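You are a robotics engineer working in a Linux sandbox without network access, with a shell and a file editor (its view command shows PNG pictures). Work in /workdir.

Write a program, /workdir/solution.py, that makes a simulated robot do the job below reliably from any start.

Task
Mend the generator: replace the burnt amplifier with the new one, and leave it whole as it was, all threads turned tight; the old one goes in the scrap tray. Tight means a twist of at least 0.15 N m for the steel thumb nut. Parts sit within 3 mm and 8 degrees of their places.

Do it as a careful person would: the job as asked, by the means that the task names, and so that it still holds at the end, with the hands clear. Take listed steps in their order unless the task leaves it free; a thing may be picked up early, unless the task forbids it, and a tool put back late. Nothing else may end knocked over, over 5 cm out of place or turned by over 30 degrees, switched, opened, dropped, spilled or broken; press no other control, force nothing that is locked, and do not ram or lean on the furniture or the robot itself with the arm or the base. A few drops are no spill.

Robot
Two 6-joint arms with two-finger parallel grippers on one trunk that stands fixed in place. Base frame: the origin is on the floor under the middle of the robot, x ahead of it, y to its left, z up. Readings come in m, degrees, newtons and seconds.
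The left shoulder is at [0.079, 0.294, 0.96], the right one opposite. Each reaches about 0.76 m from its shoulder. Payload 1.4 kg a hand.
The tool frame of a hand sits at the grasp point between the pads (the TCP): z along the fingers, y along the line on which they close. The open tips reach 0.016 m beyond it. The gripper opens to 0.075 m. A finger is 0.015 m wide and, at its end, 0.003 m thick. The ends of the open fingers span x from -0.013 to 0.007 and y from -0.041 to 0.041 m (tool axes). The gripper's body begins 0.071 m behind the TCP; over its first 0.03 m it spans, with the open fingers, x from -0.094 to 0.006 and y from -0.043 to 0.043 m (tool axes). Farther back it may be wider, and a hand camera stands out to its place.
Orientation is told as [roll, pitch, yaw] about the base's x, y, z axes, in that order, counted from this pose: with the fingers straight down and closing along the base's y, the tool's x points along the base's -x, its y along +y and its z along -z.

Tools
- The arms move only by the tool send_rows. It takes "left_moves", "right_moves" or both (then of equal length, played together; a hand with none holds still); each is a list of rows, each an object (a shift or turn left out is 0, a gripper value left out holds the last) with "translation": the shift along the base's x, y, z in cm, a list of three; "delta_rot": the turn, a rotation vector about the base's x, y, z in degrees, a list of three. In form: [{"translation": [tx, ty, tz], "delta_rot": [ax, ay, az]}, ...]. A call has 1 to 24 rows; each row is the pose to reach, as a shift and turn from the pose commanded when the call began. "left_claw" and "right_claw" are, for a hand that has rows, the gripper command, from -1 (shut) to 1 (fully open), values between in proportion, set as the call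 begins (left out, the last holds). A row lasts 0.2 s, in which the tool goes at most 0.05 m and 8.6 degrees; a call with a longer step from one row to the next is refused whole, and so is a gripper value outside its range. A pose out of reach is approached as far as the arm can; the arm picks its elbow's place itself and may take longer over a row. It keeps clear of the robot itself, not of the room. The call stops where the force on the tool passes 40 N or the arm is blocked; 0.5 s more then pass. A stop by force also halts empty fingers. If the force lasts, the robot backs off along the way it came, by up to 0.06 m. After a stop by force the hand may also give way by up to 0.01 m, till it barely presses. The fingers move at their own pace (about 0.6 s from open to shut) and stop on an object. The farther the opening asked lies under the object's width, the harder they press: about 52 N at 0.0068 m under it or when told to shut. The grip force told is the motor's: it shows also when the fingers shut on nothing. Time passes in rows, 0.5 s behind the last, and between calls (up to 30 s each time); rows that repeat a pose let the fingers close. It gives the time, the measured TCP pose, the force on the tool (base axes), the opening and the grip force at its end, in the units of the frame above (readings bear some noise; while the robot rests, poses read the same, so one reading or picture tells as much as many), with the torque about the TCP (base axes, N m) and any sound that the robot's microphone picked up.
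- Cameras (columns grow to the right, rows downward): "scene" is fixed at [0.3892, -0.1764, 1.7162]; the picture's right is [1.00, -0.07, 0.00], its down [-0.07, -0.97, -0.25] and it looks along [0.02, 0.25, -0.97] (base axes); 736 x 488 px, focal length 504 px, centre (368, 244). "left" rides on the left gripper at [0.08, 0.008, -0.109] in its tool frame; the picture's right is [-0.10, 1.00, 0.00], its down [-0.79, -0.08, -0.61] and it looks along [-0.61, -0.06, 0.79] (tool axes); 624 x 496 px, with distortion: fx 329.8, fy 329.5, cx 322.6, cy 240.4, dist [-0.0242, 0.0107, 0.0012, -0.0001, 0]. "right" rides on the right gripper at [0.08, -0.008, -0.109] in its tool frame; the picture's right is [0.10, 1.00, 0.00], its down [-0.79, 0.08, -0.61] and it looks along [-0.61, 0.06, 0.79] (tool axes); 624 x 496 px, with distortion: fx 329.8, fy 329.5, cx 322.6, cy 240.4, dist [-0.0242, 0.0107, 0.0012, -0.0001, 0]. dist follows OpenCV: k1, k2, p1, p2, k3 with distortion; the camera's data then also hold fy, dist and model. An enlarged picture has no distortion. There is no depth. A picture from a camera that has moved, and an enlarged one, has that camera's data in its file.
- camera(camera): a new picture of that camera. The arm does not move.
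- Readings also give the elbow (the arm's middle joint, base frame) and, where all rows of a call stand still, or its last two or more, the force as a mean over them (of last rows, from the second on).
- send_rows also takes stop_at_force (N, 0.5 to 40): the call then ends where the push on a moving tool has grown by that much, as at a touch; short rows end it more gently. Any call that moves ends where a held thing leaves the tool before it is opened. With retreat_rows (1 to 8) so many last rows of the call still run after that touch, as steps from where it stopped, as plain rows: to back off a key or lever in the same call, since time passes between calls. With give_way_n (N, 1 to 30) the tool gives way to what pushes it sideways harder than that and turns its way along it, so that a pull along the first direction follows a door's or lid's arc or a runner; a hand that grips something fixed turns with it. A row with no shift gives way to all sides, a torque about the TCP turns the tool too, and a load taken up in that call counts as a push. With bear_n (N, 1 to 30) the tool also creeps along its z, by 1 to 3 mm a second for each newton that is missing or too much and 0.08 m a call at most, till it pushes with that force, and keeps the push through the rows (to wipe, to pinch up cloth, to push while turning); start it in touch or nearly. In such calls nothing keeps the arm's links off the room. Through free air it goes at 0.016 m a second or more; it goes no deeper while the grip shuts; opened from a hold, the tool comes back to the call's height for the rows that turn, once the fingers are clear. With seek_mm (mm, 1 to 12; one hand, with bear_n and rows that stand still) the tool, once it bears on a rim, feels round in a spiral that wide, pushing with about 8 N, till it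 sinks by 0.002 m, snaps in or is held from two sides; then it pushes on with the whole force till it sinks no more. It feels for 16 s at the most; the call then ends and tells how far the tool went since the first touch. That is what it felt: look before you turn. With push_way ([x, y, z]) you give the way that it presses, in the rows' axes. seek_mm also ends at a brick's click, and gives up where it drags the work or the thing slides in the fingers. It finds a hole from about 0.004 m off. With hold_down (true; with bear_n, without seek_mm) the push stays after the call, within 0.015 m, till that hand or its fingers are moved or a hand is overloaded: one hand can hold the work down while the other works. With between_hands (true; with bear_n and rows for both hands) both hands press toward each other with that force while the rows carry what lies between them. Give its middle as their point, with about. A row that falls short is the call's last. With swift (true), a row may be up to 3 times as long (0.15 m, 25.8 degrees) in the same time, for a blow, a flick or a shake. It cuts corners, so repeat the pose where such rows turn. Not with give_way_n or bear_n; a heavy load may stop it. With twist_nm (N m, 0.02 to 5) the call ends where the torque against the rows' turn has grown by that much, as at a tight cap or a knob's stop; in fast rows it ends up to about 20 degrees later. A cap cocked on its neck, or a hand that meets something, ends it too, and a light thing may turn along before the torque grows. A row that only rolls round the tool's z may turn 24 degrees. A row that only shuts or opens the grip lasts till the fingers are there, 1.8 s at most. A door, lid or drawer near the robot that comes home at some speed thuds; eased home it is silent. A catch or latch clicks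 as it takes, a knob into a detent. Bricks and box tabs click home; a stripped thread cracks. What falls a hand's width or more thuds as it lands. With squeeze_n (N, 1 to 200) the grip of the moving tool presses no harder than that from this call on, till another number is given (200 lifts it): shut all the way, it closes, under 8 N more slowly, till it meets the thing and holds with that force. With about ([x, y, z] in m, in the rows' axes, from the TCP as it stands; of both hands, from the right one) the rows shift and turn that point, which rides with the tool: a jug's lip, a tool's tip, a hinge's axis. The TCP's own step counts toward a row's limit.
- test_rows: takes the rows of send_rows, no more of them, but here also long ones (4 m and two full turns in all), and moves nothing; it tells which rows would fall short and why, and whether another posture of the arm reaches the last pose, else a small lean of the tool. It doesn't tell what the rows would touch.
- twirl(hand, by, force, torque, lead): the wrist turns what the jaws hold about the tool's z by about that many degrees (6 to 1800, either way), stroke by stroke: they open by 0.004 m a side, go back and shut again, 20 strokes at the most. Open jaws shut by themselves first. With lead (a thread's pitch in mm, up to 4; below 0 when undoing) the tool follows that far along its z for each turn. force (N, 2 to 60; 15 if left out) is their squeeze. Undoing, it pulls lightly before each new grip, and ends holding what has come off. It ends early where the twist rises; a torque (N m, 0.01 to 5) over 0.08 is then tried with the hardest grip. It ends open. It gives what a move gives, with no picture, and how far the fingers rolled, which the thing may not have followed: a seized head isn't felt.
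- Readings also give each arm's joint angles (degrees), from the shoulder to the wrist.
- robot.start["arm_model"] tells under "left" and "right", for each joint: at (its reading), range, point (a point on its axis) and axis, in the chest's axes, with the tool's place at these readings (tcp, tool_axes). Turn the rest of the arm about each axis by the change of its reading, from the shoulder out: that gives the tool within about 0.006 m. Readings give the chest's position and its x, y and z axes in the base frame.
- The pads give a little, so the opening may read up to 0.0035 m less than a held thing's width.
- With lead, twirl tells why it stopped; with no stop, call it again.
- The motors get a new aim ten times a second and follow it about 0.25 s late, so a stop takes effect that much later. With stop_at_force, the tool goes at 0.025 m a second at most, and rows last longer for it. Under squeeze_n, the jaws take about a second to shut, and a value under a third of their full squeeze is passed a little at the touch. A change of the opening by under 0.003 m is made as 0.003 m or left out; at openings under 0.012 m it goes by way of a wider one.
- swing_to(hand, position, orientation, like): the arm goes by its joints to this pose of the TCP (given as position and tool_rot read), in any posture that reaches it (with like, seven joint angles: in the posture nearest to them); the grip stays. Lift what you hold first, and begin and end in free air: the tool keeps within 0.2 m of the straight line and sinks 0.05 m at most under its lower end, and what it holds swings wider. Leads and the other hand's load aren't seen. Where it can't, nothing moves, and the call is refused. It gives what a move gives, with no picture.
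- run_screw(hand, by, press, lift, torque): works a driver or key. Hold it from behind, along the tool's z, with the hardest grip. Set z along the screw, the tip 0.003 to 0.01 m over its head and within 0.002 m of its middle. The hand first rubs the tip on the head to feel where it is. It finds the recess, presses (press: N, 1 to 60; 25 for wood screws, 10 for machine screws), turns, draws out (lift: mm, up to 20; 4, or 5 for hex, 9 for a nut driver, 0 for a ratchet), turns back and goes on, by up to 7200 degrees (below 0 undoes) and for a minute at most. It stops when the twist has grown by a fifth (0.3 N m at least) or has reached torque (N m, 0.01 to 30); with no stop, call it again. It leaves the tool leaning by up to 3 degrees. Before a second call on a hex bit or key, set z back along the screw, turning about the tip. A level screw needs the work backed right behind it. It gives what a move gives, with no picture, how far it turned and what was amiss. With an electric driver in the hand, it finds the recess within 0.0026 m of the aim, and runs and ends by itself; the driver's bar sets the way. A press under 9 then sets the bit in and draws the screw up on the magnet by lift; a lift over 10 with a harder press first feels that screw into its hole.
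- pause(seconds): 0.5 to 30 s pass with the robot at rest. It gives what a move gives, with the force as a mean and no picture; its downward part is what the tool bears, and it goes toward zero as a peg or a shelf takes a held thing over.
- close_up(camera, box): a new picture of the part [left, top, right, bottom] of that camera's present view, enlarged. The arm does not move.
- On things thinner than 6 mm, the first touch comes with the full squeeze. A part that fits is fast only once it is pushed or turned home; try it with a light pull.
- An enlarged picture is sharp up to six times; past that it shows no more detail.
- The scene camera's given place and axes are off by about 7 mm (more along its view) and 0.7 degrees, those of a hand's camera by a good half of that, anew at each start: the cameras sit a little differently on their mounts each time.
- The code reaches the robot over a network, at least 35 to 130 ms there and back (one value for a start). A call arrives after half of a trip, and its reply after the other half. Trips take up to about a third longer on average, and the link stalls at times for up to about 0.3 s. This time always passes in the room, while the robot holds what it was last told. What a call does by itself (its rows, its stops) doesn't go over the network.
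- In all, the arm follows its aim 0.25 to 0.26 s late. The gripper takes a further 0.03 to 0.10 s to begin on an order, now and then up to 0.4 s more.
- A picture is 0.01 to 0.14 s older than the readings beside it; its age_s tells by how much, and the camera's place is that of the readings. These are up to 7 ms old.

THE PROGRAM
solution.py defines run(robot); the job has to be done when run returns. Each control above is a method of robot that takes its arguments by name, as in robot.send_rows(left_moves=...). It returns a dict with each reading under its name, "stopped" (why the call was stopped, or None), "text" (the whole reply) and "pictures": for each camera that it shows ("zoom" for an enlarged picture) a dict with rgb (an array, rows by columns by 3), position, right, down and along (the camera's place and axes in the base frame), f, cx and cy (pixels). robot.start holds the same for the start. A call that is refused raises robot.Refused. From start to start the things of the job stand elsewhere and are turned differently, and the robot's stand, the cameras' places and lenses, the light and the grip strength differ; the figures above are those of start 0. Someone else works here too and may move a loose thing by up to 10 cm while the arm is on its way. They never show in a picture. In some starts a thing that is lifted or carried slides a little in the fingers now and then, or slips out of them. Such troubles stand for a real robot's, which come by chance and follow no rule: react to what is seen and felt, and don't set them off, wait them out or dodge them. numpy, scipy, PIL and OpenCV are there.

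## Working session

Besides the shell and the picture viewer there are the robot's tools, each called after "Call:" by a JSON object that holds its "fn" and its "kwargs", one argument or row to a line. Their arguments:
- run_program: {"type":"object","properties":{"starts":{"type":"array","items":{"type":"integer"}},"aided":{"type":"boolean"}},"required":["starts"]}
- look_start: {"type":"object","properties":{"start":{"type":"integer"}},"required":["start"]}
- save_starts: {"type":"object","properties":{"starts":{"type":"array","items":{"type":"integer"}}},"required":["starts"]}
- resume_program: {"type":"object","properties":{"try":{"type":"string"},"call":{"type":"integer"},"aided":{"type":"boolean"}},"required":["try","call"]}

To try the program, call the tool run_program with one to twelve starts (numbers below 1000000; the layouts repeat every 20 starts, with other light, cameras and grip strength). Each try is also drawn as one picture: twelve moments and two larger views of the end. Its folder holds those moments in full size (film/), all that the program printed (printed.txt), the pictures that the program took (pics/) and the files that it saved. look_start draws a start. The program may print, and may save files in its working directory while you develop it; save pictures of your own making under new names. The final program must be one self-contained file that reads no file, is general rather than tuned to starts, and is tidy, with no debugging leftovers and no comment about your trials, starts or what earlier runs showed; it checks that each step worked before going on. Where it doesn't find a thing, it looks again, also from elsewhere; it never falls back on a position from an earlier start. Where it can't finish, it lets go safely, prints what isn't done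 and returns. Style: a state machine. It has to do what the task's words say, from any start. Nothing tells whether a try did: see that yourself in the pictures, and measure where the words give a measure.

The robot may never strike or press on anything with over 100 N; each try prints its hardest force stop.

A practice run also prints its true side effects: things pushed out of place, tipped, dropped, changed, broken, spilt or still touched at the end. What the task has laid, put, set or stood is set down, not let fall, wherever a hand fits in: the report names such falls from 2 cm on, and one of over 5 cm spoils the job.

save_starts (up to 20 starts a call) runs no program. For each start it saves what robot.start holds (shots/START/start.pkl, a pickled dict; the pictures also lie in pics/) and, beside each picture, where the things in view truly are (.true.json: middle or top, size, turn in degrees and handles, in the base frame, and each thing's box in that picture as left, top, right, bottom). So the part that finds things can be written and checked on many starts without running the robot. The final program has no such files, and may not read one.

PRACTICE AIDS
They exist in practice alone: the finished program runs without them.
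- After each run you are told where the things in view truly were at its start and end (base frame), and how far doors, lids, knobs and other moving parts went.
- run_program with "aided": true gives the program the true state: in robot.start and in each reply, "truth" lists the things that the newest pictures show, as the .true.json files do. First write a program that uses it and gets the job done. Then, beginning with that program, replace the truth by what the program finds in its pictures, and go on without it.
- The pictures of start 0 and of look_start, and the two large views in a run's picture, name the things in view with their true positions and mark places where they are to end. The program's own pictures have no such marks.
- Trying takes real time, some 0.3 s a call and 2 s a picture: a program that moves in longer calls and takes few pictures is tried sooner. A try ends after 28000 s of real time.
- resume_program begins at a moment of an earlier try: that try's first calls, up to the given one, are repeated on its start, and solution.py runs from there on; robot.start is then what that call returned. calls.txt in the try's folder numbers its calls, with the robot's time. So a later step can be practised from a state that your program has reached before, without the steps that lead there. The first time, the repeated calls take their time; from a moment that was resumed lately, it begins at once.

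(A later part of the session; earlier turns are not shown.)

```bash
cd /workdir && cat src/a_geometry.py src/b_shapes.py src/c_vision.py
```

```text
"""Mends the tone generator: opens it, swaps the burnt amplifier for the new one and closes it.

Lengths are in mm, angles in degrees, poses are 4 x 4 matrices. The world frame has the axes of
the robot's base and z = 0 on the work mat. The origin of a thing is the middle of its underside.
"""
import re
from collections import Counter
from contextlib import suppress
from copy import copy
from dataclasses import dataclass, replace
from enum import Enum
from functools import partial
from itertools import combinations, product
from typing import Callable

import cv2
import numpy as np
from scipy.spatial.transform import Rotation

MAT_LEVEL = 746.0           # nominal height of the bench; the hand cameras measure the true one
TRAVEL_HEIGHT = 105.0       # of the grasp point: hand and load pass over everything on the mat
TIP = 16.0                  # the fingertips reach this far beyond the grasp point
UP = np.array([0.0, 0.0, 1.0])
FINGERS_DOWN = np.diag([-1.0, 1.0, -1.0])


class Trouble(Exception):
    """A step did not work out and may be tried again."""


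# ---------------------------------------------------------------------------------- geometry

def turn(vector):
    """Rotation matrices of rotation vectors."""
    vector = np.asarray(vector, float)
    axes = Rotation.from_rotvec(vector.reshape(-1, 3), degrees=True).as_matrix()
    return axes.reshape(vector.shape[:-1] + (3, 3))


def turn_of(axes):
    """Rotation vectors of rotation matrices."""
    vector = Rotation.from_matrix(axes.reshape(-1, 3, 3)).as_rotvec(degrees=True)
    return vector.reshape(axes.shape[:-1])


def frame(place=(0, 0, 0), axes=np.eye(3)):
    place, axes = np.asarray(place, float), np.asarray(axes, float)
    pose = np.zeros(np.broadcast_shapes(place.shape[:-1], axes.shape[:-2]) + (4, 4))
    pose[..., :3, :3], pose[..., :3, 3], pose[..., 3, 3] = axes, place, 1
    return pose


def square_axes(columns):
    u, _, v = np.linalg.svd(np.column_stack(columns))
    return u @ v


def level(place, yaw=0.0):
    return frame(place, turn(np.multiply.outer(yaw, UP)))


def hand_down(place, yaw=0.0):
    return level(place, yaw) @ frame(axes=FINGERS_DOWN)


def raised(pose, by):
    return frame(np.multiply.outer(by, UP)) @ pose


def aloft(pose):
    return raised(pose, np.maximum(TRAVEL_HEIGHT - pose[..., 2, 3], 0))


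def yaw_of(pose):
    """Turn about the vertical, for a level thing as for a hand that points down."""
    return np.degrees(np.arctan2(-pose[..., 0, 1], pose[..., 1, 1]))


def lean_of(pose):
    """How far the z axis is from the vertical."""
    return np.degrees(np.arccos(np.clip(abs(pose[..., 2, 2]), 0, 1)))


def on_mat(pose):
    return level(pose[:3, 3] * (1, 1, 0), yaw_of(pose))


def nudge(change):
    """The pose made of three shifts and a rotation vector."""
    return frame(change[..., :3], turn(change[..., 3:]))


def gap(to, start):
    """Shift and rotation vector, in world axes, from one pose to another."""
    axes = to[..., :3, :3] @ np.swapaxes(start[..., :3, :3], -1, -2)
    return np.concatenate([to[..., :3, 3] - start[..., :3, 3], turn_of(axes)], -1)


def moved(pose, change):
    return frame(pose[..., :3, 3] + change[..., :3], turn(change[..., 3:]) @ pose[..., :3, :3])


def carry(pose, points):
    """Points given in the frame of a pose, in the frame that the pose is given in."""
    return np.asarray(points, float) @ np.swapaxes(pose[..., :3, :3], -1, -2) + pose[..., None, :3, 3]


def box_corners(size):
    return np.array([[x / 2, y / 2, z] for z in (0, 1)
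                     for x, y in ((-1, -1), (1, -1), (1, 1), (-1, 1))]) * size


invert = np.linalg.inv
length = np.linalg.norm


# ------------------------------------------------------------------------------------ shapes
# An edge is a row of point, outward normal, tangent and the mix of red, green and blue that
# falls when the edge is crossed outwards (zeros: any change of colour).

TEAL, YELLOW, RED, ORANGE = (-1, .6, .4), (.5, .5, -1), (1, -1, 0), (1, 0, -1)
LIGHT, DARK, ANY = (1 / 3,) * 3, (-1 / 3,) * 3, (0, 0, 0)

KNOB_SEATS = [(-30, -28, 40), (30, -28, 40)]
NUT_SEATS = [(-58, 28, 39), (58, 28, 39)]
COVER_SEAT = (0, 0, 36)
AMPLIFIER_SEAT = (0, 16, 12.8)
BOSS = (0, 13)              # the speaker on the cover, by which the cover is held
THREAD_PITCH, THREAD_LENGTH = 0.8, 5.0
TRAY_FLOOR = 4.0


def edge_rows(points, normals, tangents, colour):
    return np.hstack(np.broadcast_arrays(points, normals, tangents, np.array(colour, float)))


def line(start, end, normal, colour, count):
    run = np.subtract(end, start, dtype=float)
    points = start + np.outer((np.arange(count) + .5) / count, run)
    return edge_rows(points, np.array(normal, float), run / length(run), colour)


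def ring(centre, radius, colour, count):
    angle = np.arange(count) * 2 * np.pi / count
    normals = np.column_stack([np.cos(angle), np.sin(angle), 0 * angle])
    return edge_rows(centre + radius * normals, normals, np.cross(UP, normals), colour)


def rectangle(sides, top, colour, spacing, corner=0.0, eye=None, foot=None):
    """Four edges. With an eye, the outline of a box: the walls that face it end at the foot."""
    rows = []
    for normal in np.array([[1, 0, 0], [0, 1, 0], [-1, 0, 0], [0, -1, 0]]):
        out = abs(normal[:2]) @ sides / 2
        half = sum(sides) / 2 - out - corner
        middle = normal * out + UP * (foot if eye is not None and eye @ normal > out else top)
        along = np.cross(UP, normal) * half
        rows.append(line(middle - along, middle + along, normal, colour, int(2 * half / spacing) + 1))
    return np.vstack(rows)


def shifted(rows, place):
    return np.hstack([rows[:, :3] + place, rows[:, 3:]])


def knob_outline(eye):
    return ring((0, 0, 16.3), 8.1, YELLOW, 24)


def nut_outline(eye):
    return np.vstack([ring((0, 0, 14), 12.25, ANY, 50), ring((0, 0, 14), 2.8, DARK, 12)])


def cover_outline(eye):
    return rectangle((150, 104), 3, TEAL, 4, corner=4, eye=eye, foot=1.2)


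def case_outline(eye):
    return np.vstack([rectangle((150, 104), 36, LIGHT, 5, corner=6),
                      rectangle((144, 98), 36, DARK, 5, corner=3)])


def amplifier_outline(eye, board=RED):
    rows = [line((x + .76 * s, -11, 21), (x + .76 * s, 11, 21), (s, 0, 0), LIGHT, 4)
            for x in np.linspace(-11.23, 11.23, 7) for s in (-1, 1)]
    low = np.vstack([rectangle((40, 26), 9.2, board, 2, corner=2)]
                    + [ring((x, 0, 17.2), 3.18, ANY, 16) for x in (-16, 16)])
    sight = (eye - low[:, :3]) / (eye[2] - low[:, 2:3])
    behind_sink = [abs(low[:, :2] + sight[:, :2] * share * (21 - low[:, 2:3])).max(1) < 12.5
                   for share in (.3, .6, 1)]
    return np.vstack(rows + [low[~np.any(behind_sink, 0)]])


def tray_outline(eye):
    return rectangle((96, 86), 24, ORANGE, 4, corner=8, eye=eye, foot=0)


def finger_outline(opening):
    rows = []
    for s in (-1, 1):
        tip, heel, blade, outer_tip, knuckle, root = np.array([
            [5.57, 0, 16], [-5.45, 0, 16], [-24.38, 0, -7.4], [6.23, 2.54, 16], [7.2, 6.86, -12.5],
            [7.2, 24.04, -53.4]]) * (1, s, 1) + (0, s * opening / 2, 0)
        for a, b, normal, count, margin in (
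                (tip, heel, (0, -s, 0), 10, .1), (heel, blade, (0, -s, 0), 16, .06),
                (outer_tip, knuckle, (0, s, 0), 20, .08), (knuckle, root, (0, s, 0), 16, .13),
                (tip, outer_tip, UP, 4, .25)):
            rows.append(line(a + margin * (b - a), b - margin * (b - a), normal, DARK, count))
    return np.vstack(rows)


def hand_solids(opening):
    """Corners of convex pieces that hold the two fingers and the gripper's body (tool frame)."""
    blade = np.array([[6, 0, 16], [6, 3, 16], [-6, 0, 16], [-6, 3, 16], [7, 7, -12], [7, 0, -12],
                      [-25, 0, -7], [-25, 6, -7]])
    root = np.array([[7, 7, -12], [7, 0, -12], [-25, 0, -7], [-25, 6, -7], [7, 25, -53], [7, 0, -70],
                     [7, 25, -70], [-50, 0, -43], [-50, 20, -43]])
    body = np.array([[x, y, z] for x in (-94, 8) for y in (-58, 58) for z in (-60, -95)])
    return [(piece + (0, opening / 2, 0)) * (1, s, 1) for piece in (blade, root) for s in (-1, 1)] + [body]


def hand_points(opening):
    """Points all over the fingers, the gripper's body and the camera (tool frame)."""
    camera = box_corners((44, 60, 44)) + (80, 0, -131)
    return np.array([a + share * (b - a) for solid in (*hand_solids(opening), camera)
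                     for a, b in combinations(solid, 2) for share in (0, 1 / 3, 2 / 3, 1)])


@dataclass
class Kind:
    """How one kind of thing looks, is held and goes into its seat."""
    size: tuple
    period: float           # the turn after which it looks the same; 0 if it is round
    outline: Callable       # eye -> edges, for the exact pose
    patches: np.ndarray     # edges whose two sides are compared in the coarse search
    span: float             # the distance of these two sides from the edge
    reach: float = 3.0      # how far from a guess its edges are looked for
    rough: float = 0.25     # how far its true edges may lie from the outline
    aliases: tuple = ((0, 0, 0),)   # shifts and turns by which a coarse search may be misled
    likeness: float = 0.55      # the share of its edges that must match when it is searched for
    hold: tuple = (0, 0, 0)     # where the grasp point goes
    width: float = 0.0          # between the fingers
    entry: float = 0.0          # the height over its seat at which it meets its studs or sockets
    play: float = 1.0           # how far aside it may be there and still slide in
    rest: float = 0.0           # the height over its seat down to which it can be pushed
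    push: float = 0.0           # N that take it there
    snaps: bool = False         # whether it is a push fit

    @property
    def opening(self):
        return self.width + 18


AMPLIFIER_ENDS = np.vstack(
    [line((20 * s, -10, 9), (20 * s, 10, 9), (s, 0, 0), RED, 4) for s in (-1, 1)]
    + [line((14 * s, 13 * t, 9), (19 * s, 13 * t, 9), (0, t, 0), RED, 2) for s in (-1, 1) for t in (-1, 1)]
    + [line((12.5 * s, 6 * t, 9), (12.5 * s, 12 * t, 9), (-s, 0, 0), RED, 1) for s in (-1, 1) for t in (-1, 1)])
COVER_PATCHES = np.vstack([rectangle((150, 104), 3, TEAL, 14, corner=8), ring((*BOSS, 17), 21, np.negative(TEAL), 16)])
CASE_PATCHES = np.vstack([rectangle(sides, 36, DARK, 12) for sides in ((144, 98), (139, 93))])

KNOB = Kind((22, 22, 16.3), 0, knob_outline, ring((0, 0, 16.3), 8.1, YELLOW, 12), 3,
            hold=(0, 0, 19), width=20.5, entry=11, push=16, snaps=True)
NUT = Kind((25, 25, 14), 0, nut_outline, ring((0, 0, 14), 12.3, ANY, 16), 2, rough=0.5,
           hold=(0, 0, 19), width=23.8, entry=12, rest=THREAD_LENGTH, push=3)
COVER = Kind((150, 104, 17), 360, cover_outline, COVER_PATCHES, 7, reach=6,
             hold=(*BOSS, 22), width=46.8, entry=15, play=1.5, push=3)
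NEW_AMPLIFIER = Kind((40, 26, 21), 180, amplifier_outline, AMPLIFIER_ENDS, 3, reach=1.5,
                     aliases=tuple((x, 0, 0) for x in (0, -2, 2, -4, 4)),
                     hold=(0, 0, 26.5), width=23.5, entry=6.4, play=0.7, push=17, snaps=True)
BURNT_AMPLIFIER = replace(NEW_AMPLIFIER, outline=partial(amplifier_outline, board=DARK),
                          patches=rectangle((42, 28), 10, DARK, 6), span=5)
OPEN_CASE = Kind((150, 104, 57), 180, case_outline, CASE_PATCHES, 4, reach=8, hold=(*BOSS, 58), width=46.8)
TRAY = Kind((96, 86, 24), 180, tray_outline, rectangle((96, 86), 12, ORANGE, 12, corner=8), 10,
            reach=8, rough=1, aliases=tuple(product((0, -9, 9), (0, -9, 9), (0, 90))), likeness=0.8)


# ------------------------------------------------------------------------------------ vision

class Picture:
    """A picture, the pose of its camera and the pixels that the hand hides."""

    def __init__(self, data):
        self.image = cv2.GaussianBlur(np.asarray(data["rgb"], np.float32), (0, 0), 0.7)
        self.size = np.array(self.image.shape[1::-1])
        self.focal = np.array([data["f"], data.get("fy", data["f"])])
        self.centre = np.array([data["cx"], data["cy"]]) - 0.5
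        self.distortion = data.get("dist", np.zeros(5))
        self.pose = frame(1000 * np.array(data["position"]) - MAT_LEVEL * UP,
                          square_axes([data["right"], data["down"], data["along"]]))
        self.hidden = np.zeros(self.image.shape[:2], np.uint8)

    def pixels(self, points):
        """Where points of the world lie in the picture."""
        local = (points - self.pose[:3, 3]) @ self.pose[:3, :3]
        x, y = np.moveaxis(local[..., :2] / np.maximum(local[..., 2:], 1), -1, 0)
        k1, k2, p1, p2, k3 = self.distortion
        r2 = np.minimum(x * x + y * y, 2.5)
        scale = 1 + r2 * (k1 + r2 * (k2 + r2 * k3))
        bent = np.stack([x * scale + 2 * p1 * x * y + p2 * (r2 + 2 * x * x),
                         y * scale + p1 * (r2 + 2 * y * y) + 2 * p2 * x * y], -1)
        return np.clip(bent * self.focal + self.centre, -2e4, 2e4)

    def box_round(self, points, margin):
        """The part of the picture, in its own proportions, that holds the points."""
        pixels = self.pixels(points)
        low, high = pixels.min(0) - margin, pixels.max(0) + margin
        half = self.size / 2 * np.clip(((high - low) / self.size).max(), 1 / 6, 1)
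        middle = np.clip((low + high) / 2, half, self.size - half)
        return [int(round(v)) for v in (*(middle - half), *(middle + half))]

    def hide(self, solid):
        hull = cv2.convexHull(np.round(self.pixels(solid)).astype(np.int32))
        cv2.fillConvexPoly(self.hidden, hull, 1)
        cv2.polylines(self.hidden, [hull], True, 1, 5)

    def shows(self, pixels):
        inside = ((pixels > 3) & (pixels < self.size - 4)).all(-1)
        column, row = np.moveaxis(np.clip(np.round(pixels).astype(int), 0, self.size - 1), -1, 0)
        return inside & (self.hidden[row, column] == 0)

    def colours(self, pixels):
        x, y = np.moveaxis(pixels.astype(np.float32), -1, 0)
        return cv2.remap(self.image, x, y, cv2.INTER_LINEAR, borderMode=cv2.BORDER_REPLICATE)

    def squarely(self, points):
        """Logarithms of the colours at a grid of points; NaN where they are not in view."""
        pixels = self.pixels(points)
        return np.where(self.shows(pixels)[..., None], np.log(self.colours(pixels) + 6), np.nan)


def grid(cells, step):
    """Level points round the origin, indexed by y and x."""
    offsets = np.arange(-cells, cells + 1) * float(step)
    return np.stack([*np.meshgrid(offsets, offsets), np.zeros((len(offsets),) * 2)], -1)


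def search(picture, patches, span, around, radius, yaws, allowed=None):
    """Slides and turns a shape in the plane of a pose; gives the best score and the pose for it."""
    step = span / 2
    cells = int(radius / step)
    border = int((length(patches[:, :2], axis=1).max() + span) / step) + 2
    planes = {z: picture.squarely(carry(around, grid(cells + border, step) + z * UP)) for z in set(patches[:, 2])}
    layers = {key: planes[key[0]] @ np.float32(key[1:]) if any(key[1:]) else planes[key[0]]
              for key in {(row[2], *row[9:]) for row in patches}}
    places = grid(cells, step)
    barred = 0 if allowed is None else 2.0 * ~allowed(carry(around, places))
    best = (-np.inf, around)
    for yaw in yaws:
        sides = [np.round((patches[:, :3] + s * span * patches[:, 3:6]) @ turn(yaw * UP).T / step)
                 .astype(int)[:, :2] + border for s in (-1, 1)]
        total = np.zeros(places.shape[:2], np.float32)
        for row, *pair in zip(patches, *sides):
            inner, outer = (layers[(row[2], *row[9:])][y:y + len(places), x:x + len(places)] for x, y in pair)
            contrast = inner - outer if row[9:].any() else length(inner - outer, axis=2)
            total += np.nan_to_num(np.tanh(2.5 * contrast), copy=False)
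        total = total / len(patches) - barred
        cell = np.unravel_index(total.argmax(), total.shape)
        if total[cell] > best[0]:
            best = (total[cell], around @ level(places[cell], yaw))
    return best


def trace_edges(picture, pose, edges, reach):
    """For each edge of a shape: the best match across it, that direction, and whether one was found."""
    pixels, ahead, outside = (picture.pixels(carry(pose, edges[:, :3] + 0.1 * way))
                              for way in (0, edges[:, 6:9], edges[:, 3:6]))
    along = (ahead - pixels) / (length(ahead - pixels, axis=1, keepdims=True) + 1e-9)
    across = along[:, ::-1] * (1, -1)
    across *= np.sign((across * (outside - pixels)).sum(1, keepdims=True))
    offsets = np.arange(-reach - 2, reach + 2.01, 0.5)
    samples = pixels[:, None] + offsets[:, None] * across[:, None]
    profile = sum(picture.colours(samples + side * along[:, None]) for side in (-1.5, 0, 1.5)) / 3
    fall, offsets = profile[:, :-4] - profile[:, 4:], offsets[2:-2]
    strength = np.where(edges[:, 9:].any(1)[:, None], (fall * edges[:, None, 9:]).sum(2),
                        length(fall, axis=2) / 1.7)
    peak = (strength >= np.roll(strength, 1, 1)) & (strength > np.roll(strength, -1, 1))
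    merit = (peak * strength * np.exp(-0.5 * (offsets / reach) ** 2))[:, 2:-2]
    best, each = merit.argmax(1) + 2, np.arange(len(edges))
    before, top, after = (strength[each, best + k] for k in (-2, 0, 2))
    offset = offsets[best] + np.clip(0.5 * (before - after) / np.minimum(before - 2 * top + after, -1e-6), -1, 1)
    matches = pixels + offset[:, None] * across
    return matches, across, (merit.max(1) > 4) & picture.shows(matches)


@dataclass
class Fit:
    pose: np.ndarray
    matched: float          # share of the edges in view that lie on an edge of the picture
    seen: float             # share of the edges that are in view

    @property
    def good(self):
        return self.matched > 0.55 and self.seen > 0.25


def fit(picture, outline, guess, reach, doubt, rough=0.25):
    """Fits a shape to the picture's edges.

    reach: how far (mm) its edges may lie from the guess. doubt: how far each of the three shifts
    and three turns, in the shape's own axes, is expected to be off.
    """
    scale = picture.focal[0] / length(picture.pose[:3, 3] - guess[:3, 3])
    grain = max(1.0, rough * scale)
    prior = np.diag(1 / np.square(np.array(doubt, float)))
    change, pose = np.zeros(6), guess
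    trials = np.vstack([np.zeros(6), 1e-3 * np.eye(6)])
    for span in np.geomspace(max(reach * scale, 2 * grain), 2 * grain, 6):
        edges = outline(carry(invert(pose), picture.pose[None, :3, 3])[0])
        matches, across, found = trace_edges(picture, pose, edges, span)
        for sharpness in (2, 3, 4, 5):
            pixels = picture.pixels(carry(guess @ nudge(change + trials), edges[:, :3]))
            misses = ((pixels - matches) * across).sum(2)
            slopes = (misses[1:] - misses[0]) / 1e-3
            weights = found / (1 + (misses[0] / max(0.6 * grain, span / sharpness)) ** 2) ** 2 / grain ** 2
            change = change - np.linalg.solve((slopes * weights) @ slopes.T + prior,
                                              slopes @ (weights * misses[0]) + prior @ change)
        pose = guess @ nudge(change)
    in_view = picture.shows(pixels[0])
    return Fit(pose, (found & in_view & (abs(misses[0]) < grain)).sum() / max(in_view.sum(), 1), in_view.mean())
```

```bash
cd /workdir && cat src/d_arm.py
```

```text
# --------------------------------------------------------------------------------------- arm

class Arm:
    """One soft arm, with a model of where its hand truly is that its camera keeps up to date."""

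    JOINTS = [0, 1, 3, 4, 5, 6]
    FRICTION = np.array([.3, .9, -.75, .55, .45, .5])       # the lag at which each joint sticks
    STIFFNESS = np.radians([80, 80, 80, 10, 10, 10])        # N m for a degree
    # Offsets of the joints, of the arm's foot and of the tool: first doubt, and drift per look.
    DOUBT = np.array([1, 1, 1, 3, 2, 2, 25, 25, 12, .6, .6, 3, 2, 1, 3, .3, .3, .3])
    DRIFT = np.array([.03] * 6 + [.3, .3, .1, .01, .01, .03] + [0] * 6)
    WRIST = [(-44, 0, -110), (-44, 0, -200)]                # in the tool frame
    BODY = 255.0                # the wrist stays beyond this x, clear of the robot's body
    NEAREST = 190.0             # that the grasp point comes to the arm's foot

    def __init__(self, robot, side):
        self.robot, self.side = robot, side
        start, model = robot.start, robot.start["arm_model"][side]
        chest = frame(1000 * np.array(start["chest position"]) - MAT_LEVEL * UP, square_axes(start["chest axes"]))
        self.pivots = carry(chest, 1000 * np.array(model["point"])[self.JOINTS])
        axes = np.array(model["axis"])[self.JOINTS] @ chest[:3, :3].T
        self.axes = axes / length(axes, axis=1, keepdims=True)
        self.zero = np.array(model["at"])[self.JOINTS]
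        self.tool = chest @ frame(1000 * np.array(model["tcp"]), square_axes(model["tool_axes"]))
        self.limits = np.array(model["range"])[self.JOINTS].T
        self.foot = self.pivots[0, :2]
        self.take_reading(start)
        self.command = self.read                    # as the robot counts it
        self.sag = np.zeros(6)                      # of the reading from the command
        self.nominal_mount = invert(self.read) @ Picture(start["pictures"][side]).pose
        self.mount_error = None
        self.offsets = np.zeros(18)
        self.covariance = np.diag(self.DOUBT ** 2)
        self.remainder = np.eye(4)                  # what the offsets left of the last look
        self.looks = 0
        self.held = None
        self.whole_view = None
        self.heard = set()
        self.refused = []                           # goals that the arm turned out not to reach

    def take_reading(self, reply):
        value = lambda name: np.array(reply[f"{self.side}_{name}"], float)
        axes = Rotation.from_euler("xyz", value("tool_rot"), degrees=True).as_matrix() @ FINGERS_DOWN
        self.read = frame(1000 * value("position") - MAT_LEVEL * UP, axes)
        self.joints = value("joint angles")[self.JOINTS]
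        self.opening = 1000 * float(value("opening"))
        self.force, self.torque = value("contact_force"), value("moment")

    # ---- kinematics, for any number of postures at once

    def chain(self, joints):
        """The tool's pose, and its change (shift, turn) for a degree of each joint."""
        link, pivots, axes = np.eye(4), [], []
        for k, (pivot, axis) in enumerate(zip(self.pivots, self.axes)):
            spin = turn((joints[..., k, None] - self.zero[k]) * axis)
            link = link @ frame(pivot - spin @ pivot, spin)
            pivots.append(link[..., :3, :3] @ pivot + link[..., :3, 3])
            axes.append(link[..., :3, :3] @ axis)
        tool, pivots, axes = link @ self.tool, np.stack(pivots, -2), np.stack(axes, -2)
        return tool, np.concatenate([np.radians(np.cross(axes, tool[..., None, :3, 3] - pivots)), axes], -1)

    def posture(self, poses):
        """Joint angles for poses, and how far each is from the end of the arm's range."""
        bearing = self.bearing(poses[..., :3, 3])
        roll = (yaw_of(poses) - bearing + 180) % 360 - 180
        joints = np.stack(np.broadcast_arrays(bearing * self.axes[0, 2], 45.0, 85.0, 45.0, 90.0,
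                                              roll * np.sign(self.axes[5, 2])), -1)
        weight = np.array([1, 1, 1, 3, 3, 3])
        for _ in range(14):
            tool, slopes = self.chain(joints)
            slopes, miss = slopes * weight, gap(poses, tool) * weight
            step = np.linalg.solve(slopes @ np.swapaxes(slopes, -1, -2) + 0.01 * np.eye(6),
                                   slopes @ miss[..., None])[..., 0]
            joints = joints + step * 25 / np.maximum(abs(step).max(-1, keepdims=True), 25)
            joints[..., 2] = np.maximum(joints[..., 2], 10)
        room = np.minimum(joints - self.limits[0], self.limits[1] - joints) - (0, 0, 22, 0, 0, 5)
        return joints, np.where(length(miss, axis=-1) < 1, room.min(-1), -90)

    def truly(self, read, joints, offsets):
        slopes = self.chain(joints + offsets[..., :6] / 2)[1]
        bent = moved(read, (offsets[..., None, :6] @ slopes)[..., 0, :])
        return nudge(offsets[..., 6:12]) @ bent @ nudge(offsets[..., 12:])

    @property
    def pose(self):
        """Where the hand truly is."""
        return self.remainder @ self.truly(self.read, self.joints, self.offsets)

    def reading_at(self, poses, rounds=3):
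        """What the arm reads when the hand truly is at the poses."""
        read = poses
        for _ in range(rounds):
            joints = self.posture(read)[0]
            read = read @ invert(self.remainder @ self.truly(read, joints, self.offsets)) @ poses
        return read

    def reach(self, poses):
        """Degrees to spare in the joints, at the poses and over them; and the turn of the wrist."""
        read = self.reading_at(np.array([poses, aloft(poses)]), 1)
        joints, room = self.posture(read)
        barred = length(poses[..., :2, 3] - self.foot, axis=-1) < self.NEAREST
        barred |= carry(read[0], self.WRIST)[..., 0].min(-1) < self.BODY
        for miss in (gap(read[0], goal) for goal in self.refused):
            barred |= (length(miss[..., :2], axis=-1) < 25) & (length(miss[..., 3:], axis=-1) < 20)
        return np.where(barred, -90, room.min(0)), joints[0, ..., 5]

    def bearing(self, places):
        out = places[..., :2] - self.foot
        return np.degrees(np.arctan2(out[..., 1], out[..., 0]))

    def learn(self, seen):
        """Takes in a pose of the hand that its camera measured (an iterated Kalman step)."""
        covariance, before = self.covariance + np.diag(self.DRIFT ** 2), self.offsets
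        noise = np.diag(np.square([.8, .8, .8, .25, .25, .25]))
        trials = np.vstack([np.zeros(18), 1e-3 * np.eye(18)])
        for _ in range(3):
            misses = gap(self.truly(self.read, self.joints, self.offsets + trials), seen)
            slopes = (misses[1:] - misses[0]).T / 1e-3
            gain = covariance @ slopes.T @ invert(slopes @ covariance @ slopes.T + noise)
            self.offsets = before + gain @ (slopes @ (self.offsets - before) - misses[0])
        self.covariance = covariance - gain @ slopes @ covariance
        self.remainder = seen @ invert(self.truly(self.read, self.joints, self.offsets))
        self.looks += 1

    # ---- camera

    def picture(self, around=None):
        """A picture from the hand's camera; with points of the world, an enlarged one of these."""
        if around is None:
            picture = Picture(self.robot.camera(camera=self.side)["pictures"][self.side])
            self.read = picture.pose @ invert(self.nominal_mount)
            self.whole_view = picture
        else:
            self.whole_view.pose = self.pose @ self.mount_error @ self.nominal_mount
            box = self.whole_view.box_round(around, 12)
            picture = Picture(self.robot.close_up(camera=self.side, box=box)["pictures"]["zoom"])
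        picture.pose = invert(self.read) @ picture.pose
        if self.mount_error is None:
            fingers = fit(picture, lambda eye: finger_outline(self.opening), np.eye(4), 9, [10] * 3 + [.25] * 3)
            if not fingers.good:
                raise Trouble(f"the {self.side} camera does not show the fingers clearly")
            self.mount_error = invert(fingers.pose)
        picture.pose = self.pose @ self.mount_error @ picture.pose
        for solid in hand_solids(self.opening):
            picture.hide(carry(self.pose, solid))
        return picture

    # ---- motion

    def send(self, commands, opening=None, **options):
        """Plays commands. Tells whether a stop on twist ended them; any other stop is trouble."""
        pace = 3 if options.get("swift") else 1
        commands = [row for start, end in zip([self.command, *commands], commands)
                    for row in self.straight(start, end, 48 * pace, 8.4 * pace)]
        for first in range(0, len(commands), 24):
            part = np.array(commands[first:first + 24])
            rows = [{"translation": list(row[:3] / 10), "delta_rot": list(row[3:])}
                    for row in gap(part, self.command)]
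            call = {f"{self.side}_moves": rows, **options}
            if opening is not None and first == 0:
                call[f"{self.side}_claw"] = float(np.clip(opening / 37.5 - 1, -1, 1))
            reply = self.robot.send_rows(**call)
            self.take_reading(reply)
            self.heard.update(re.findall(r"\w+", " ".join(re.findall(r"heard:(.*)", reply["text"]))))
            short = re.search(r"out of reach.*?row (\d+)", reply["text"])
            if short and not reply["stopped"]:
                self.command = [self.command, *part][int(short[1]) - 1]
                self.refused.append(commands[-1])
                raise Trouble(f"the {self.side} arm does not reach that far")
            self.command = self.read if reply["stopped"] else part[-1]
            if reply["stopped"] and "twist_nm" in options and self.holding:
                return True
            if reply["stopped"]:
                raise Trouble(f"the {self.side} arm stopped: {reply['stopped']}")
        return False

    def aim(self, poses, force=0.0):
        """Commands under which the hand rests at the poses, bearing down with that force."""
        read = self.reading_at(poses)
        slopes = self.chain(self.posture(read)[0])[1]
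        lag = -np.asarray(force)[..., None] * np.degrees(slopes[..., 2]) / 1000 / self.STIFFNESS
        return moved(read, self.sag + (lag[..., None, :] @ slopes)[..., 0, :])

    def straight(self, start, end, step, angle=8.0):
        change = gap(end, start)
        count = int(max(length(change[:3]) / step, length(change[3:]) / angle)) + 1
        return list(moved(start, np.outer(np.arange(1, count + 1) / count, change)))

    def shaken(self, commands, amounts):
        """Commands with a to and fro in each joint that frees it from its friction."""
        swing = self.FRICTION @ self.chain(self.posture(commands[-1])[0])[1]
        return list(moved(np.array(commands), np.outer(amounts, swing)))

    def ending(self, command, calm):
        amounts = (0, 2, -1.8, 1.6, -1.4, 1.2, -1, .7, 0) if calm else (0,)
        return self.shaken([command] * len(amounts), amounts)

    def go(self, pose, step=25.0, force=0.0):
        """Straight to a pose."""
        rows = self.straight(self.command, self.aim(pose, force), step)
        self.send(rows + rows[-1:])

    def travel(self, pose, calm=False, opening=None):
        """Up to a safe height, across by the joints, and straight down to a pose."""
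        rows, goal = [self.command], self.aim(pose)
        if self.pose[2, 3] < TRAVEL_HEIGHT - 5:
            rows += self.straight(self.command, self.aim(aloft(self.pose)), 25)
        ends = np.array([rows[-1], self.aim(aloft(pose))])
        path = self.chain(np.linspace(*self.posture(ends)[0], 201))[0]
        path = moved(path, np.linspace(*gap(ends, path[[0, -1]]), 201))
        path[:, 2, 3] = np.maximum(path[:, 2, 3], ends[:, 2, 3].min())
        steps, pace = gap(path[1:], path[:-1]), 36 if self.held is None else 20
        effort = np.cumsum(np.maximum(length(steps[:, :3], axis=1) / pace, length(steps[:, 3:], axis=1) / 7.4))
        rows += list(path[1:][np.searchsorted(effort, np.linspace(0, effort[-1], int(effort[-1]) + 2)[1:])])
        rows += [rows[-1]] + self.straight(rows[-1], goal, 25)
        self.send(rows[1:] + self.ending(goal, calm), opening)

    def ease(self, pose, step=3.0, force=None):
        """Slowly and exactly to a pose close by; gives the miss.

        With a force the hand is meant to bear on something there. In free air the miss corrects
        later aims.
        """
        rows = self.straight(self.command, self.aim(pose, force or 0), step, 3)
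        fading = [-1.6, 1.45, -1.3, 1.15, -1, .85, -.6, 0]
        amounts = [1.6 * (-1) ** k for k in range(len(rows))][::-1] + fading
        self.send(self.shaken(rows + rows[-1:] * len(fading), amounts))
        if force is None:
            self.sag += np.clip(gap(self.reading_at(pose), self.read), -8, 8) * (.5, .5, .4, .4, .4, .4)
        return pose[:3, 3] - self.pose[:3, 3]

    def settle(self, pose, within=1.2):
        for _ in range(3):
            if length(self.ease(pose) * (1, 1, .6)) < within:
                break

    def shoulder_stroke(self):
        """Shift and turn of the hand for each degree by which the shoulder alone lowers it."""
        slope = self.chain(self.joints)[1][1]
        return -np.sign(slope[2]) * slope

    def grip(self, opening, squeeze=200):
        self.send([self.command], opening, squeeze_n=squeeze)

    @property
    def holding(self):
        return self.held is not None and abs(self.opening - self.held.kind.width) < 3

    def rolling(self, pose, by, step, rise=0.0):
        """Poses that turn the hand about the vertical through its grasp point."""
        shares = np.linspace(0, 1, int(np.ceil(abs(by) / step)) + 1)[1:]
        return moved(pose, np.outer(shares, (0, 0, rise, 0, 0, by)))
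```

```bash
cd /workdir && cat src/e_bench.py
```

```text
# ------------------------------------------------------------------------------------- bench

@dataclass(eq=False)
class Thing:
    name: str
    kind: Kind
    seat: tuple = None          # its place in the generator
    fitted: bool = False
    rise: float = 0.0           # how far a nut is up its thread
    fallen: bool = False        # it left the fingers by itself and has not been taken up since
    pose: np.ndarray = None     # in the world, while it lies loose
    grip: np.ndarray = None     # in the tool frame, while it is held


class Generator:
    """The case and whatever is fitted on top of it, as one thing."""

    name, fitted, fallen = "generator", False, False

    def __init__(self, cover, knobs, nuts):
        self.cover, self.parts = cover, [cover, *knobs, *nuts]
        self.pose = self.grip = None

    def outline(self, eye):
        places = {part: part.seat + part.rise * UP for part in self.parts if part.fitted}
        return np.vstack([shifted(part.kind.outline(eye - place), place) for part, place in places.items()])

    @property
    def kind(self):
        if not self.cover.fitted:
            return OPEN_CASE
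        return replace(OPEN_CASE, period=360, outline=self.outline, patches=shifted(COVER.patches, COVER_SEAT), span=7)


class Bench:
    """What is known of the things on the bench, and the looking that keeps it true."""

    MIDDLE, CELL, CELLS = np.array([400.0, 50.0, 0.0]), 4.0, 130    # of the map of the mat

    def __init__(self, robot):
        self.robot = robot
        self.arms = [Arm(robot, side) for side in ("left", "right")]
        self.cover = Thing("cover", COVER, COVER_SEAT, True)
        self.knobs = [Thing(f"{name} knob", KNOB, seat, True) for name, seat in zip(("pitch", "volume"), KNOB_SEATS)]
        self.nuts = [Thing(f"{name} nut", NUT, seat, True) for name, seat in zip(("left", "right"), NUT_SEATS)]
        self.burnt = Thing("burnt amplifier", BURNT_AMPLIFIER, AMPLIFIER_SEAT, True)
        self.new = Thing("new amplifier", NEW_AMPLIFIER, AMPLIFIER_SEAT)
        self.tray = Thing("scrap tray", TRAY)
        self.generator = Generator(self.cover, self.knobs, self.nuts)
        self.things = [self.generator, self.cover, *self.knobs, *self.nuts, self.burnt, self.new, self.tray]
        self.cells = self.MIDDLE + grid(self.CELLS, self.CELL)
        self.bare = np.zeros(self.cells.shape[:2], bool)    # where the mat itself was seen
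        self.overview = None                                # the last whole picture of the scene
        self.working = None                                 # the arm that is over the bench

    def seat_of(self, thing):
        return self.generator.pose @ frame(thing.seat)

    def pose_of(self, thing):
        return raised(self.seat_of(thing), thing.rise) if thing.fitted else thing.pose

    def standing(self, but=None):
        """The things that stand on the bench by themselves."""
        return [thing for thing in self.things if thing is not but and thing.pose is not None
                and not thing.fitted and not thing.fallen and thing.grip is None]

    def nearest_arm(self, pose):
        return min(self.arms, key=lambda arm: length(pose[:2, 3] - arm.foot))

    # ---- the map of the mat

    def lookup(self, layer, points):
        index = np.round((points - self.MIDDLE)[..., :2] / self.CELL).astype(int) + self.CELLS
        column, row = np.moveaxis(np.clip(index, 0, 2 * self.CELLS), -1, 0)
        return layer[row, column]

    def footprint(self, pose, size):
        return (abs(carry(invert(pose), self.cells)[..., :2]) < np.array(size[:2]) / 2).all(-1)

    def depth_in(self, layer):
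        """For each cell, how far it lies inside the marked ones."""
        return self.CELL * cv2.distanceTransform(layer.astype(np.uint8), cv2.DIST_L2, 5)

    def beyond_mat(self):
        """For each cell, how far it lies outside the mat."""
        mat = np.full(self.bare.shape, not self.bare.any(), np.uint8)
        if self.bare.any():
            cv2.fillConvexPoly(mat, cv2.convexHull(cv2.findNonZero(self.bare.astype(np.uint8))), 1)
        return self.depth_in(mat == 0)

    def chart(self, picture):
        """Adds to the map what has the colour of the mat round the generator and hangs together with it."""
        colours = picture.squarely(self.cells)
        under = self.footprint(self.generator.pose, OPEN_CASE.size)
        sample = colours[(self.bare | self.footprint(self.generator.pose, (260, 200))) & ~under]
        sample = sample[np.isfinite(sample[:, 0])]
        if len(sample) < 100:
            return
        off = np.nan_to_num(colours - np.median(sample, 0), nan=9)
        alike = (np.ptp(off, axis=-1) < 0.13) & (abs(off.mean(-1)) < 0.55)
        alike = cv2.morphologyEx(alike.astype(np.uint8), cv2.MORPH_OPEN, np.ones((3, 3), np.uint8))
        near = self.footprint(self.generator.pose, np.add(OPEN_CASE.size, 16))
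        labels = cv2.connectedComponents((alike | self.bare | near).astype(np.uint8))[1]
        mat = (labels == labels[under][0]).astype(np.uint8)
        self.bare = cv2.morphologyEx(mat, cv2.MORPH_CLOSE, np.ones((3, 3), np.uint8)) > 0

    # ---- points of view

    def scene(self, around=None):
        """A picture from the fixed camera; with points of the world, an enlarged one of these."""
        if around is None:
            self.overview = Picture(self.robot.camera(camera="scene")["pictures"]["scene"])
            return self.overview
        box = self.overview.box_round(around, 12)
        return Picture(self.robot.close_up(camera="scene", box=box)["pictures"]["zoom"])

    def view(self, arm, around=None):
        picture = arm.picture(around)
        if arm.held is not None:
            picture.hide(carry(arm.pose @ arm.held.grip, box_corners(arm.held.kind.size)))
        return picture

    def vantage(self, arm, point, height, swing=0.0):
        """A pose of the hand from which its camera looks outwards at a point, leaning if that is far."""
        lean, shift = np.array(list(product((0, 12, 24, 36), (0, 25, 50, *range(-40, -281, -40)))), float).T
        back = 10 + height * np.tan(np.radians(lean)) - np.minimum(shift, 0)
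        place = np.outer(np.maximum(shift, 0), (1, 0, 0)) + point * (1, 1, 0) + height * UP
        poses = (level(place, arm.bearing(point)) @ frame(np.outer(back, (-1, 0, 0)), turn(np.outer(lean, (0, -1, 0))))
                 @ hand_down((0, 0, 0), swing))
        return poses[np.argmin(lean + 0.6 * abs(shift) + 50 * np.maximum(4 - arm.reach(poses)[0], 0))]

    def lookouts(self, arm):
        """Poses from which an arm sees the bench: from close to its foot, then all round the generator."""
        side = np.sign(arm.foot[1])
        poses = [level((*arm.foot, 0), -bearing * side) @ hand_down((210, 0, 200)) for bearing in (50, 0)]
        if self.generator.pose is not None:
            poses += [self.vantage(arm, self.generator.pose[:3, 3], 170, swing) for swing in (0, -55, 55, -100, 100)]
        return poses

    def rest(self, arm):
        """Takes an arm back and to its own side, out of the way."""
        side = np.sign(arm.foot[1])
        pose = hand_down((*(arm.foot + (130, 150 * side)), 205), 49 * side)
        if length(arm.pose[:3, 3] - pose[:3, 3]) > 50:
            arm.travel(pose)

    def employ(self, arm):
        """Makes room for an arm."""
        for other in self.arms:
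            if other is not arm:
                self.rest(other)
        self.working = arm

    def calibrate(self, arm):
        """Pins down an arm's offsets by three views of the generator."""
        for height, swing in ((150, 0), (130, 45), (130, -45), (115, 0), (170, 25), (170, -25)):
            if arm.looks < 3:
                self.employ(arm)
                with suppress(Trouble):
                    arm.travel(self.vantage(arm, self.generator.pose[:3, 3], height, swing), opening=70)
                    self.chart(self.sight(arm))
        if arm.looks < 3:
            raise Trouble(f"the {arm.side} camera gets no clear view of the generator")

    # ---- the generator, which also tells each arm where its hand is

    def sight(self, arm, disturbed=False):
        """Looks at the generator from the hand. That corrects the hand's pose, or else, where the
        generator may have moved or plainly has, the generator's."""
        generator, kind = self.generator, self.generator.kind
        picture = self.view(arm)
        found = fit(picture, kind.outline, generator.pose, 5, [3, 3, 3, 1, 1, 1])
        if arm.looks < 2 or disturbed or not found.good:
            guess = search(picture, kind.patches, kind.span, generator.pose, 140, range(-45, 46, 3))[1]
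            found = fit(picture, kind.outline, guess, 10, [15, 15, 20, 5, 5, 5])
        if not found.good:
            raise Trouble("the generator is not in view")
        surprise = gap(found.pose, generator.pose)
        if arm.looks >= 3 and (disturbed or length(surprise[:2]) > 5 or abs(surprise[5]) > 1.5):
            generator.pose = on_mat(found.pose)
        correction = generator.pose @ invert(found.pose)
        arm.learn(correction @ arm.pose)
        picture.pose = correction @ picture.pose
        return picture

    # ---- loose, fitted and held things

    def match(self, picture, kind, guess, doubt):
        """The best fit of a thing from a guess and from its aliases."""
        doubt = np.multiply(doubt, (1, 1, 1, 1, 1, 1 if kind.period else 0.001))
        fits = [fit(picture, kind.outline, guess @ level((x, y, 0), yaw), kind.reach, doubt, kind.rough)
                for x, y, yaw in kind.aliases]
        return max(fits, key=lambda found: found.matched)

    def measure(self, look, thing, guess, leeway=1.0, evidence=0.15):
        """Takes the exact pose of a loose thing from an enlarged picture, if it is near the guess."""
        kind = thing.kind
        picture = look(carry(guess, box_corners(np.add(kind.size, (16, 16, 0)))))
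        guess = search(picture, kind.patches, kind.span, guess, 8, range(-9, 10, 3) if kind.period else [0])[1]
        found = self.match(picture, kind, guess, leeway * np.array([5, 5, 3, .7, .7, 6]))
        sure = found.matched > kind.likeness and found.matched * found.seen > evidence
        if sure:
            thing.pose = level(found.pose[:3, 3], yaw_of(found.pose))
        return sure

    def detect(self, look, picture, thing, around, radius, leeway=1.0):
        """Searches a picture for a loose thing, and checks the likeliest places enlarged.

        The search is in the plane of the given pose: on the mat, or else on top of the generator.
        """
        kind, rejected, generator = thing.kind, [], self.generator
        if around[2, 3] > TRAY_FLOOR:
            region = self.footprint(generator.pose, OPEN_CASE.size)
            others = [part for part in generator.parts if part.fitted and part.kind is kind]
        else:
            region = self.beyond_mat() < 30
            others = [other for other in self.standing(but=thing) if (other, thing) != (self.tray, self.burnt)]
        picture = copy(picture)
        picture.hidden = picture.hidden.copy()
        for other in others:
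            picture.hide(carry(self.pose_of(other), box_corners(other.kind.size)))

        def allowed(places):
            apart = [length(places - place, axis=-1) > kind.size[1] / 2 for place in rejected]
            return np.all([self.lookup(region, places), *apart], 0)

        yaws = np.arange(-kind.period / 2, kind.period / 2, 6) if kind.period else [0]
        while len(rejected) < 4:
            score, guess = search(picture, kind.patches, kind.span, around, radius, yaws, allowed)
            if score < 0.22:
                break
            if self.measure(look, thing, guess, leeway, 0.4):
                return True
            rejected.append(guess[:3, 3])
        return False

    def find(self, thing):
        """Looks over the whole bench for a thing, with one camera after the other."""
        around = level(self.MIDDLE, 0 if thing.pose is None else yaw_of(thing.pose))
        if self.detect(self.scene, self.scene(), thing, around, 400, 2):
            return
        for arm in sorted(self.arms, key=lambda arm: -arm.looks):
            self.employ(arm)
            for pose in self.lookouts(arm):
                with suppress(Trouble):
                    arm.travel(pose, opening=70)
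                if self.detect(partial(self.view, arm), self.view(arm), thing, around, 400, 2 if arm.looks else 7):
                    return
            self.rest(arm)
            if self.detect(self.scene, self.scene(), thing, around, 400, 2):
                return
        raise Trouble(f"the {thing.name} is nowhere to be seen")

    def inspect(self, arm, thing):
        """Measures a loose thing from above; it may have been moved since it was last seen."""
        floors = (0, COVER_SEAT[2] + 3 if self.cover.fitted else AMPLIFIER_SEAT[2]) if thing.fallen else (0,)
        for swing in (0, 50, -50)[:2 + thing.fallen]:
            height = (85 if thing.kind.size[0] < 50 else 125) + abs(swing) + 30 * thing.fallen
            arm.travel(self.vantage(arm, thing.pose[:3, 3], height, swing), opening=70)
            picture = self.view(arm)
            if any(self.detect(partial(self.view, arm), picture, thing, raised(on_mat(thing.pose), floor), 140,
                               1 + 3 * thing.fallen) for floor in floors):
                return
        self.find(thing)
        raise Trouble(f"the {thing.name} was not where it had been")

    def offset_of(self, arm, thing):
        """How far a part in the generator is from its seat; None if it is not seen there."""
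        seat = self.pose_of(thing)
        picture = self.view(arm, carry(seat, box_corners(np.add(thing.kind.size, (12, 12, 0)))))
        found = self.match(picture, thing.kind, seat, [.5, .5, 4, 1, 1, 1])
        return gap(found.pose, seat) if found.good else None

    def regard(self, arm):
        """Measures how the held thing sits in the fingers."""
        kind, guess = arm.held.kind, arm.pose @ arm.held.grip
        picture = arm.picture(carry(guess, box_corners(np.add(kind.size, (12, 12, 0)))))
        doubt = [3, 3, 3, 2, 2, 2]
        found = self.match(picture, kind, guess, doubt)
        if not found.good:
            guess = search(picture, kind.patches, kind.span, guess, 15, [0])[1]
            found = self.match(picture, kind, guess, np.multiply(doubt, 3))
        if found.good:
            arm.held.grip = invert(arm.pose) @ found.pose
        return found.good
```

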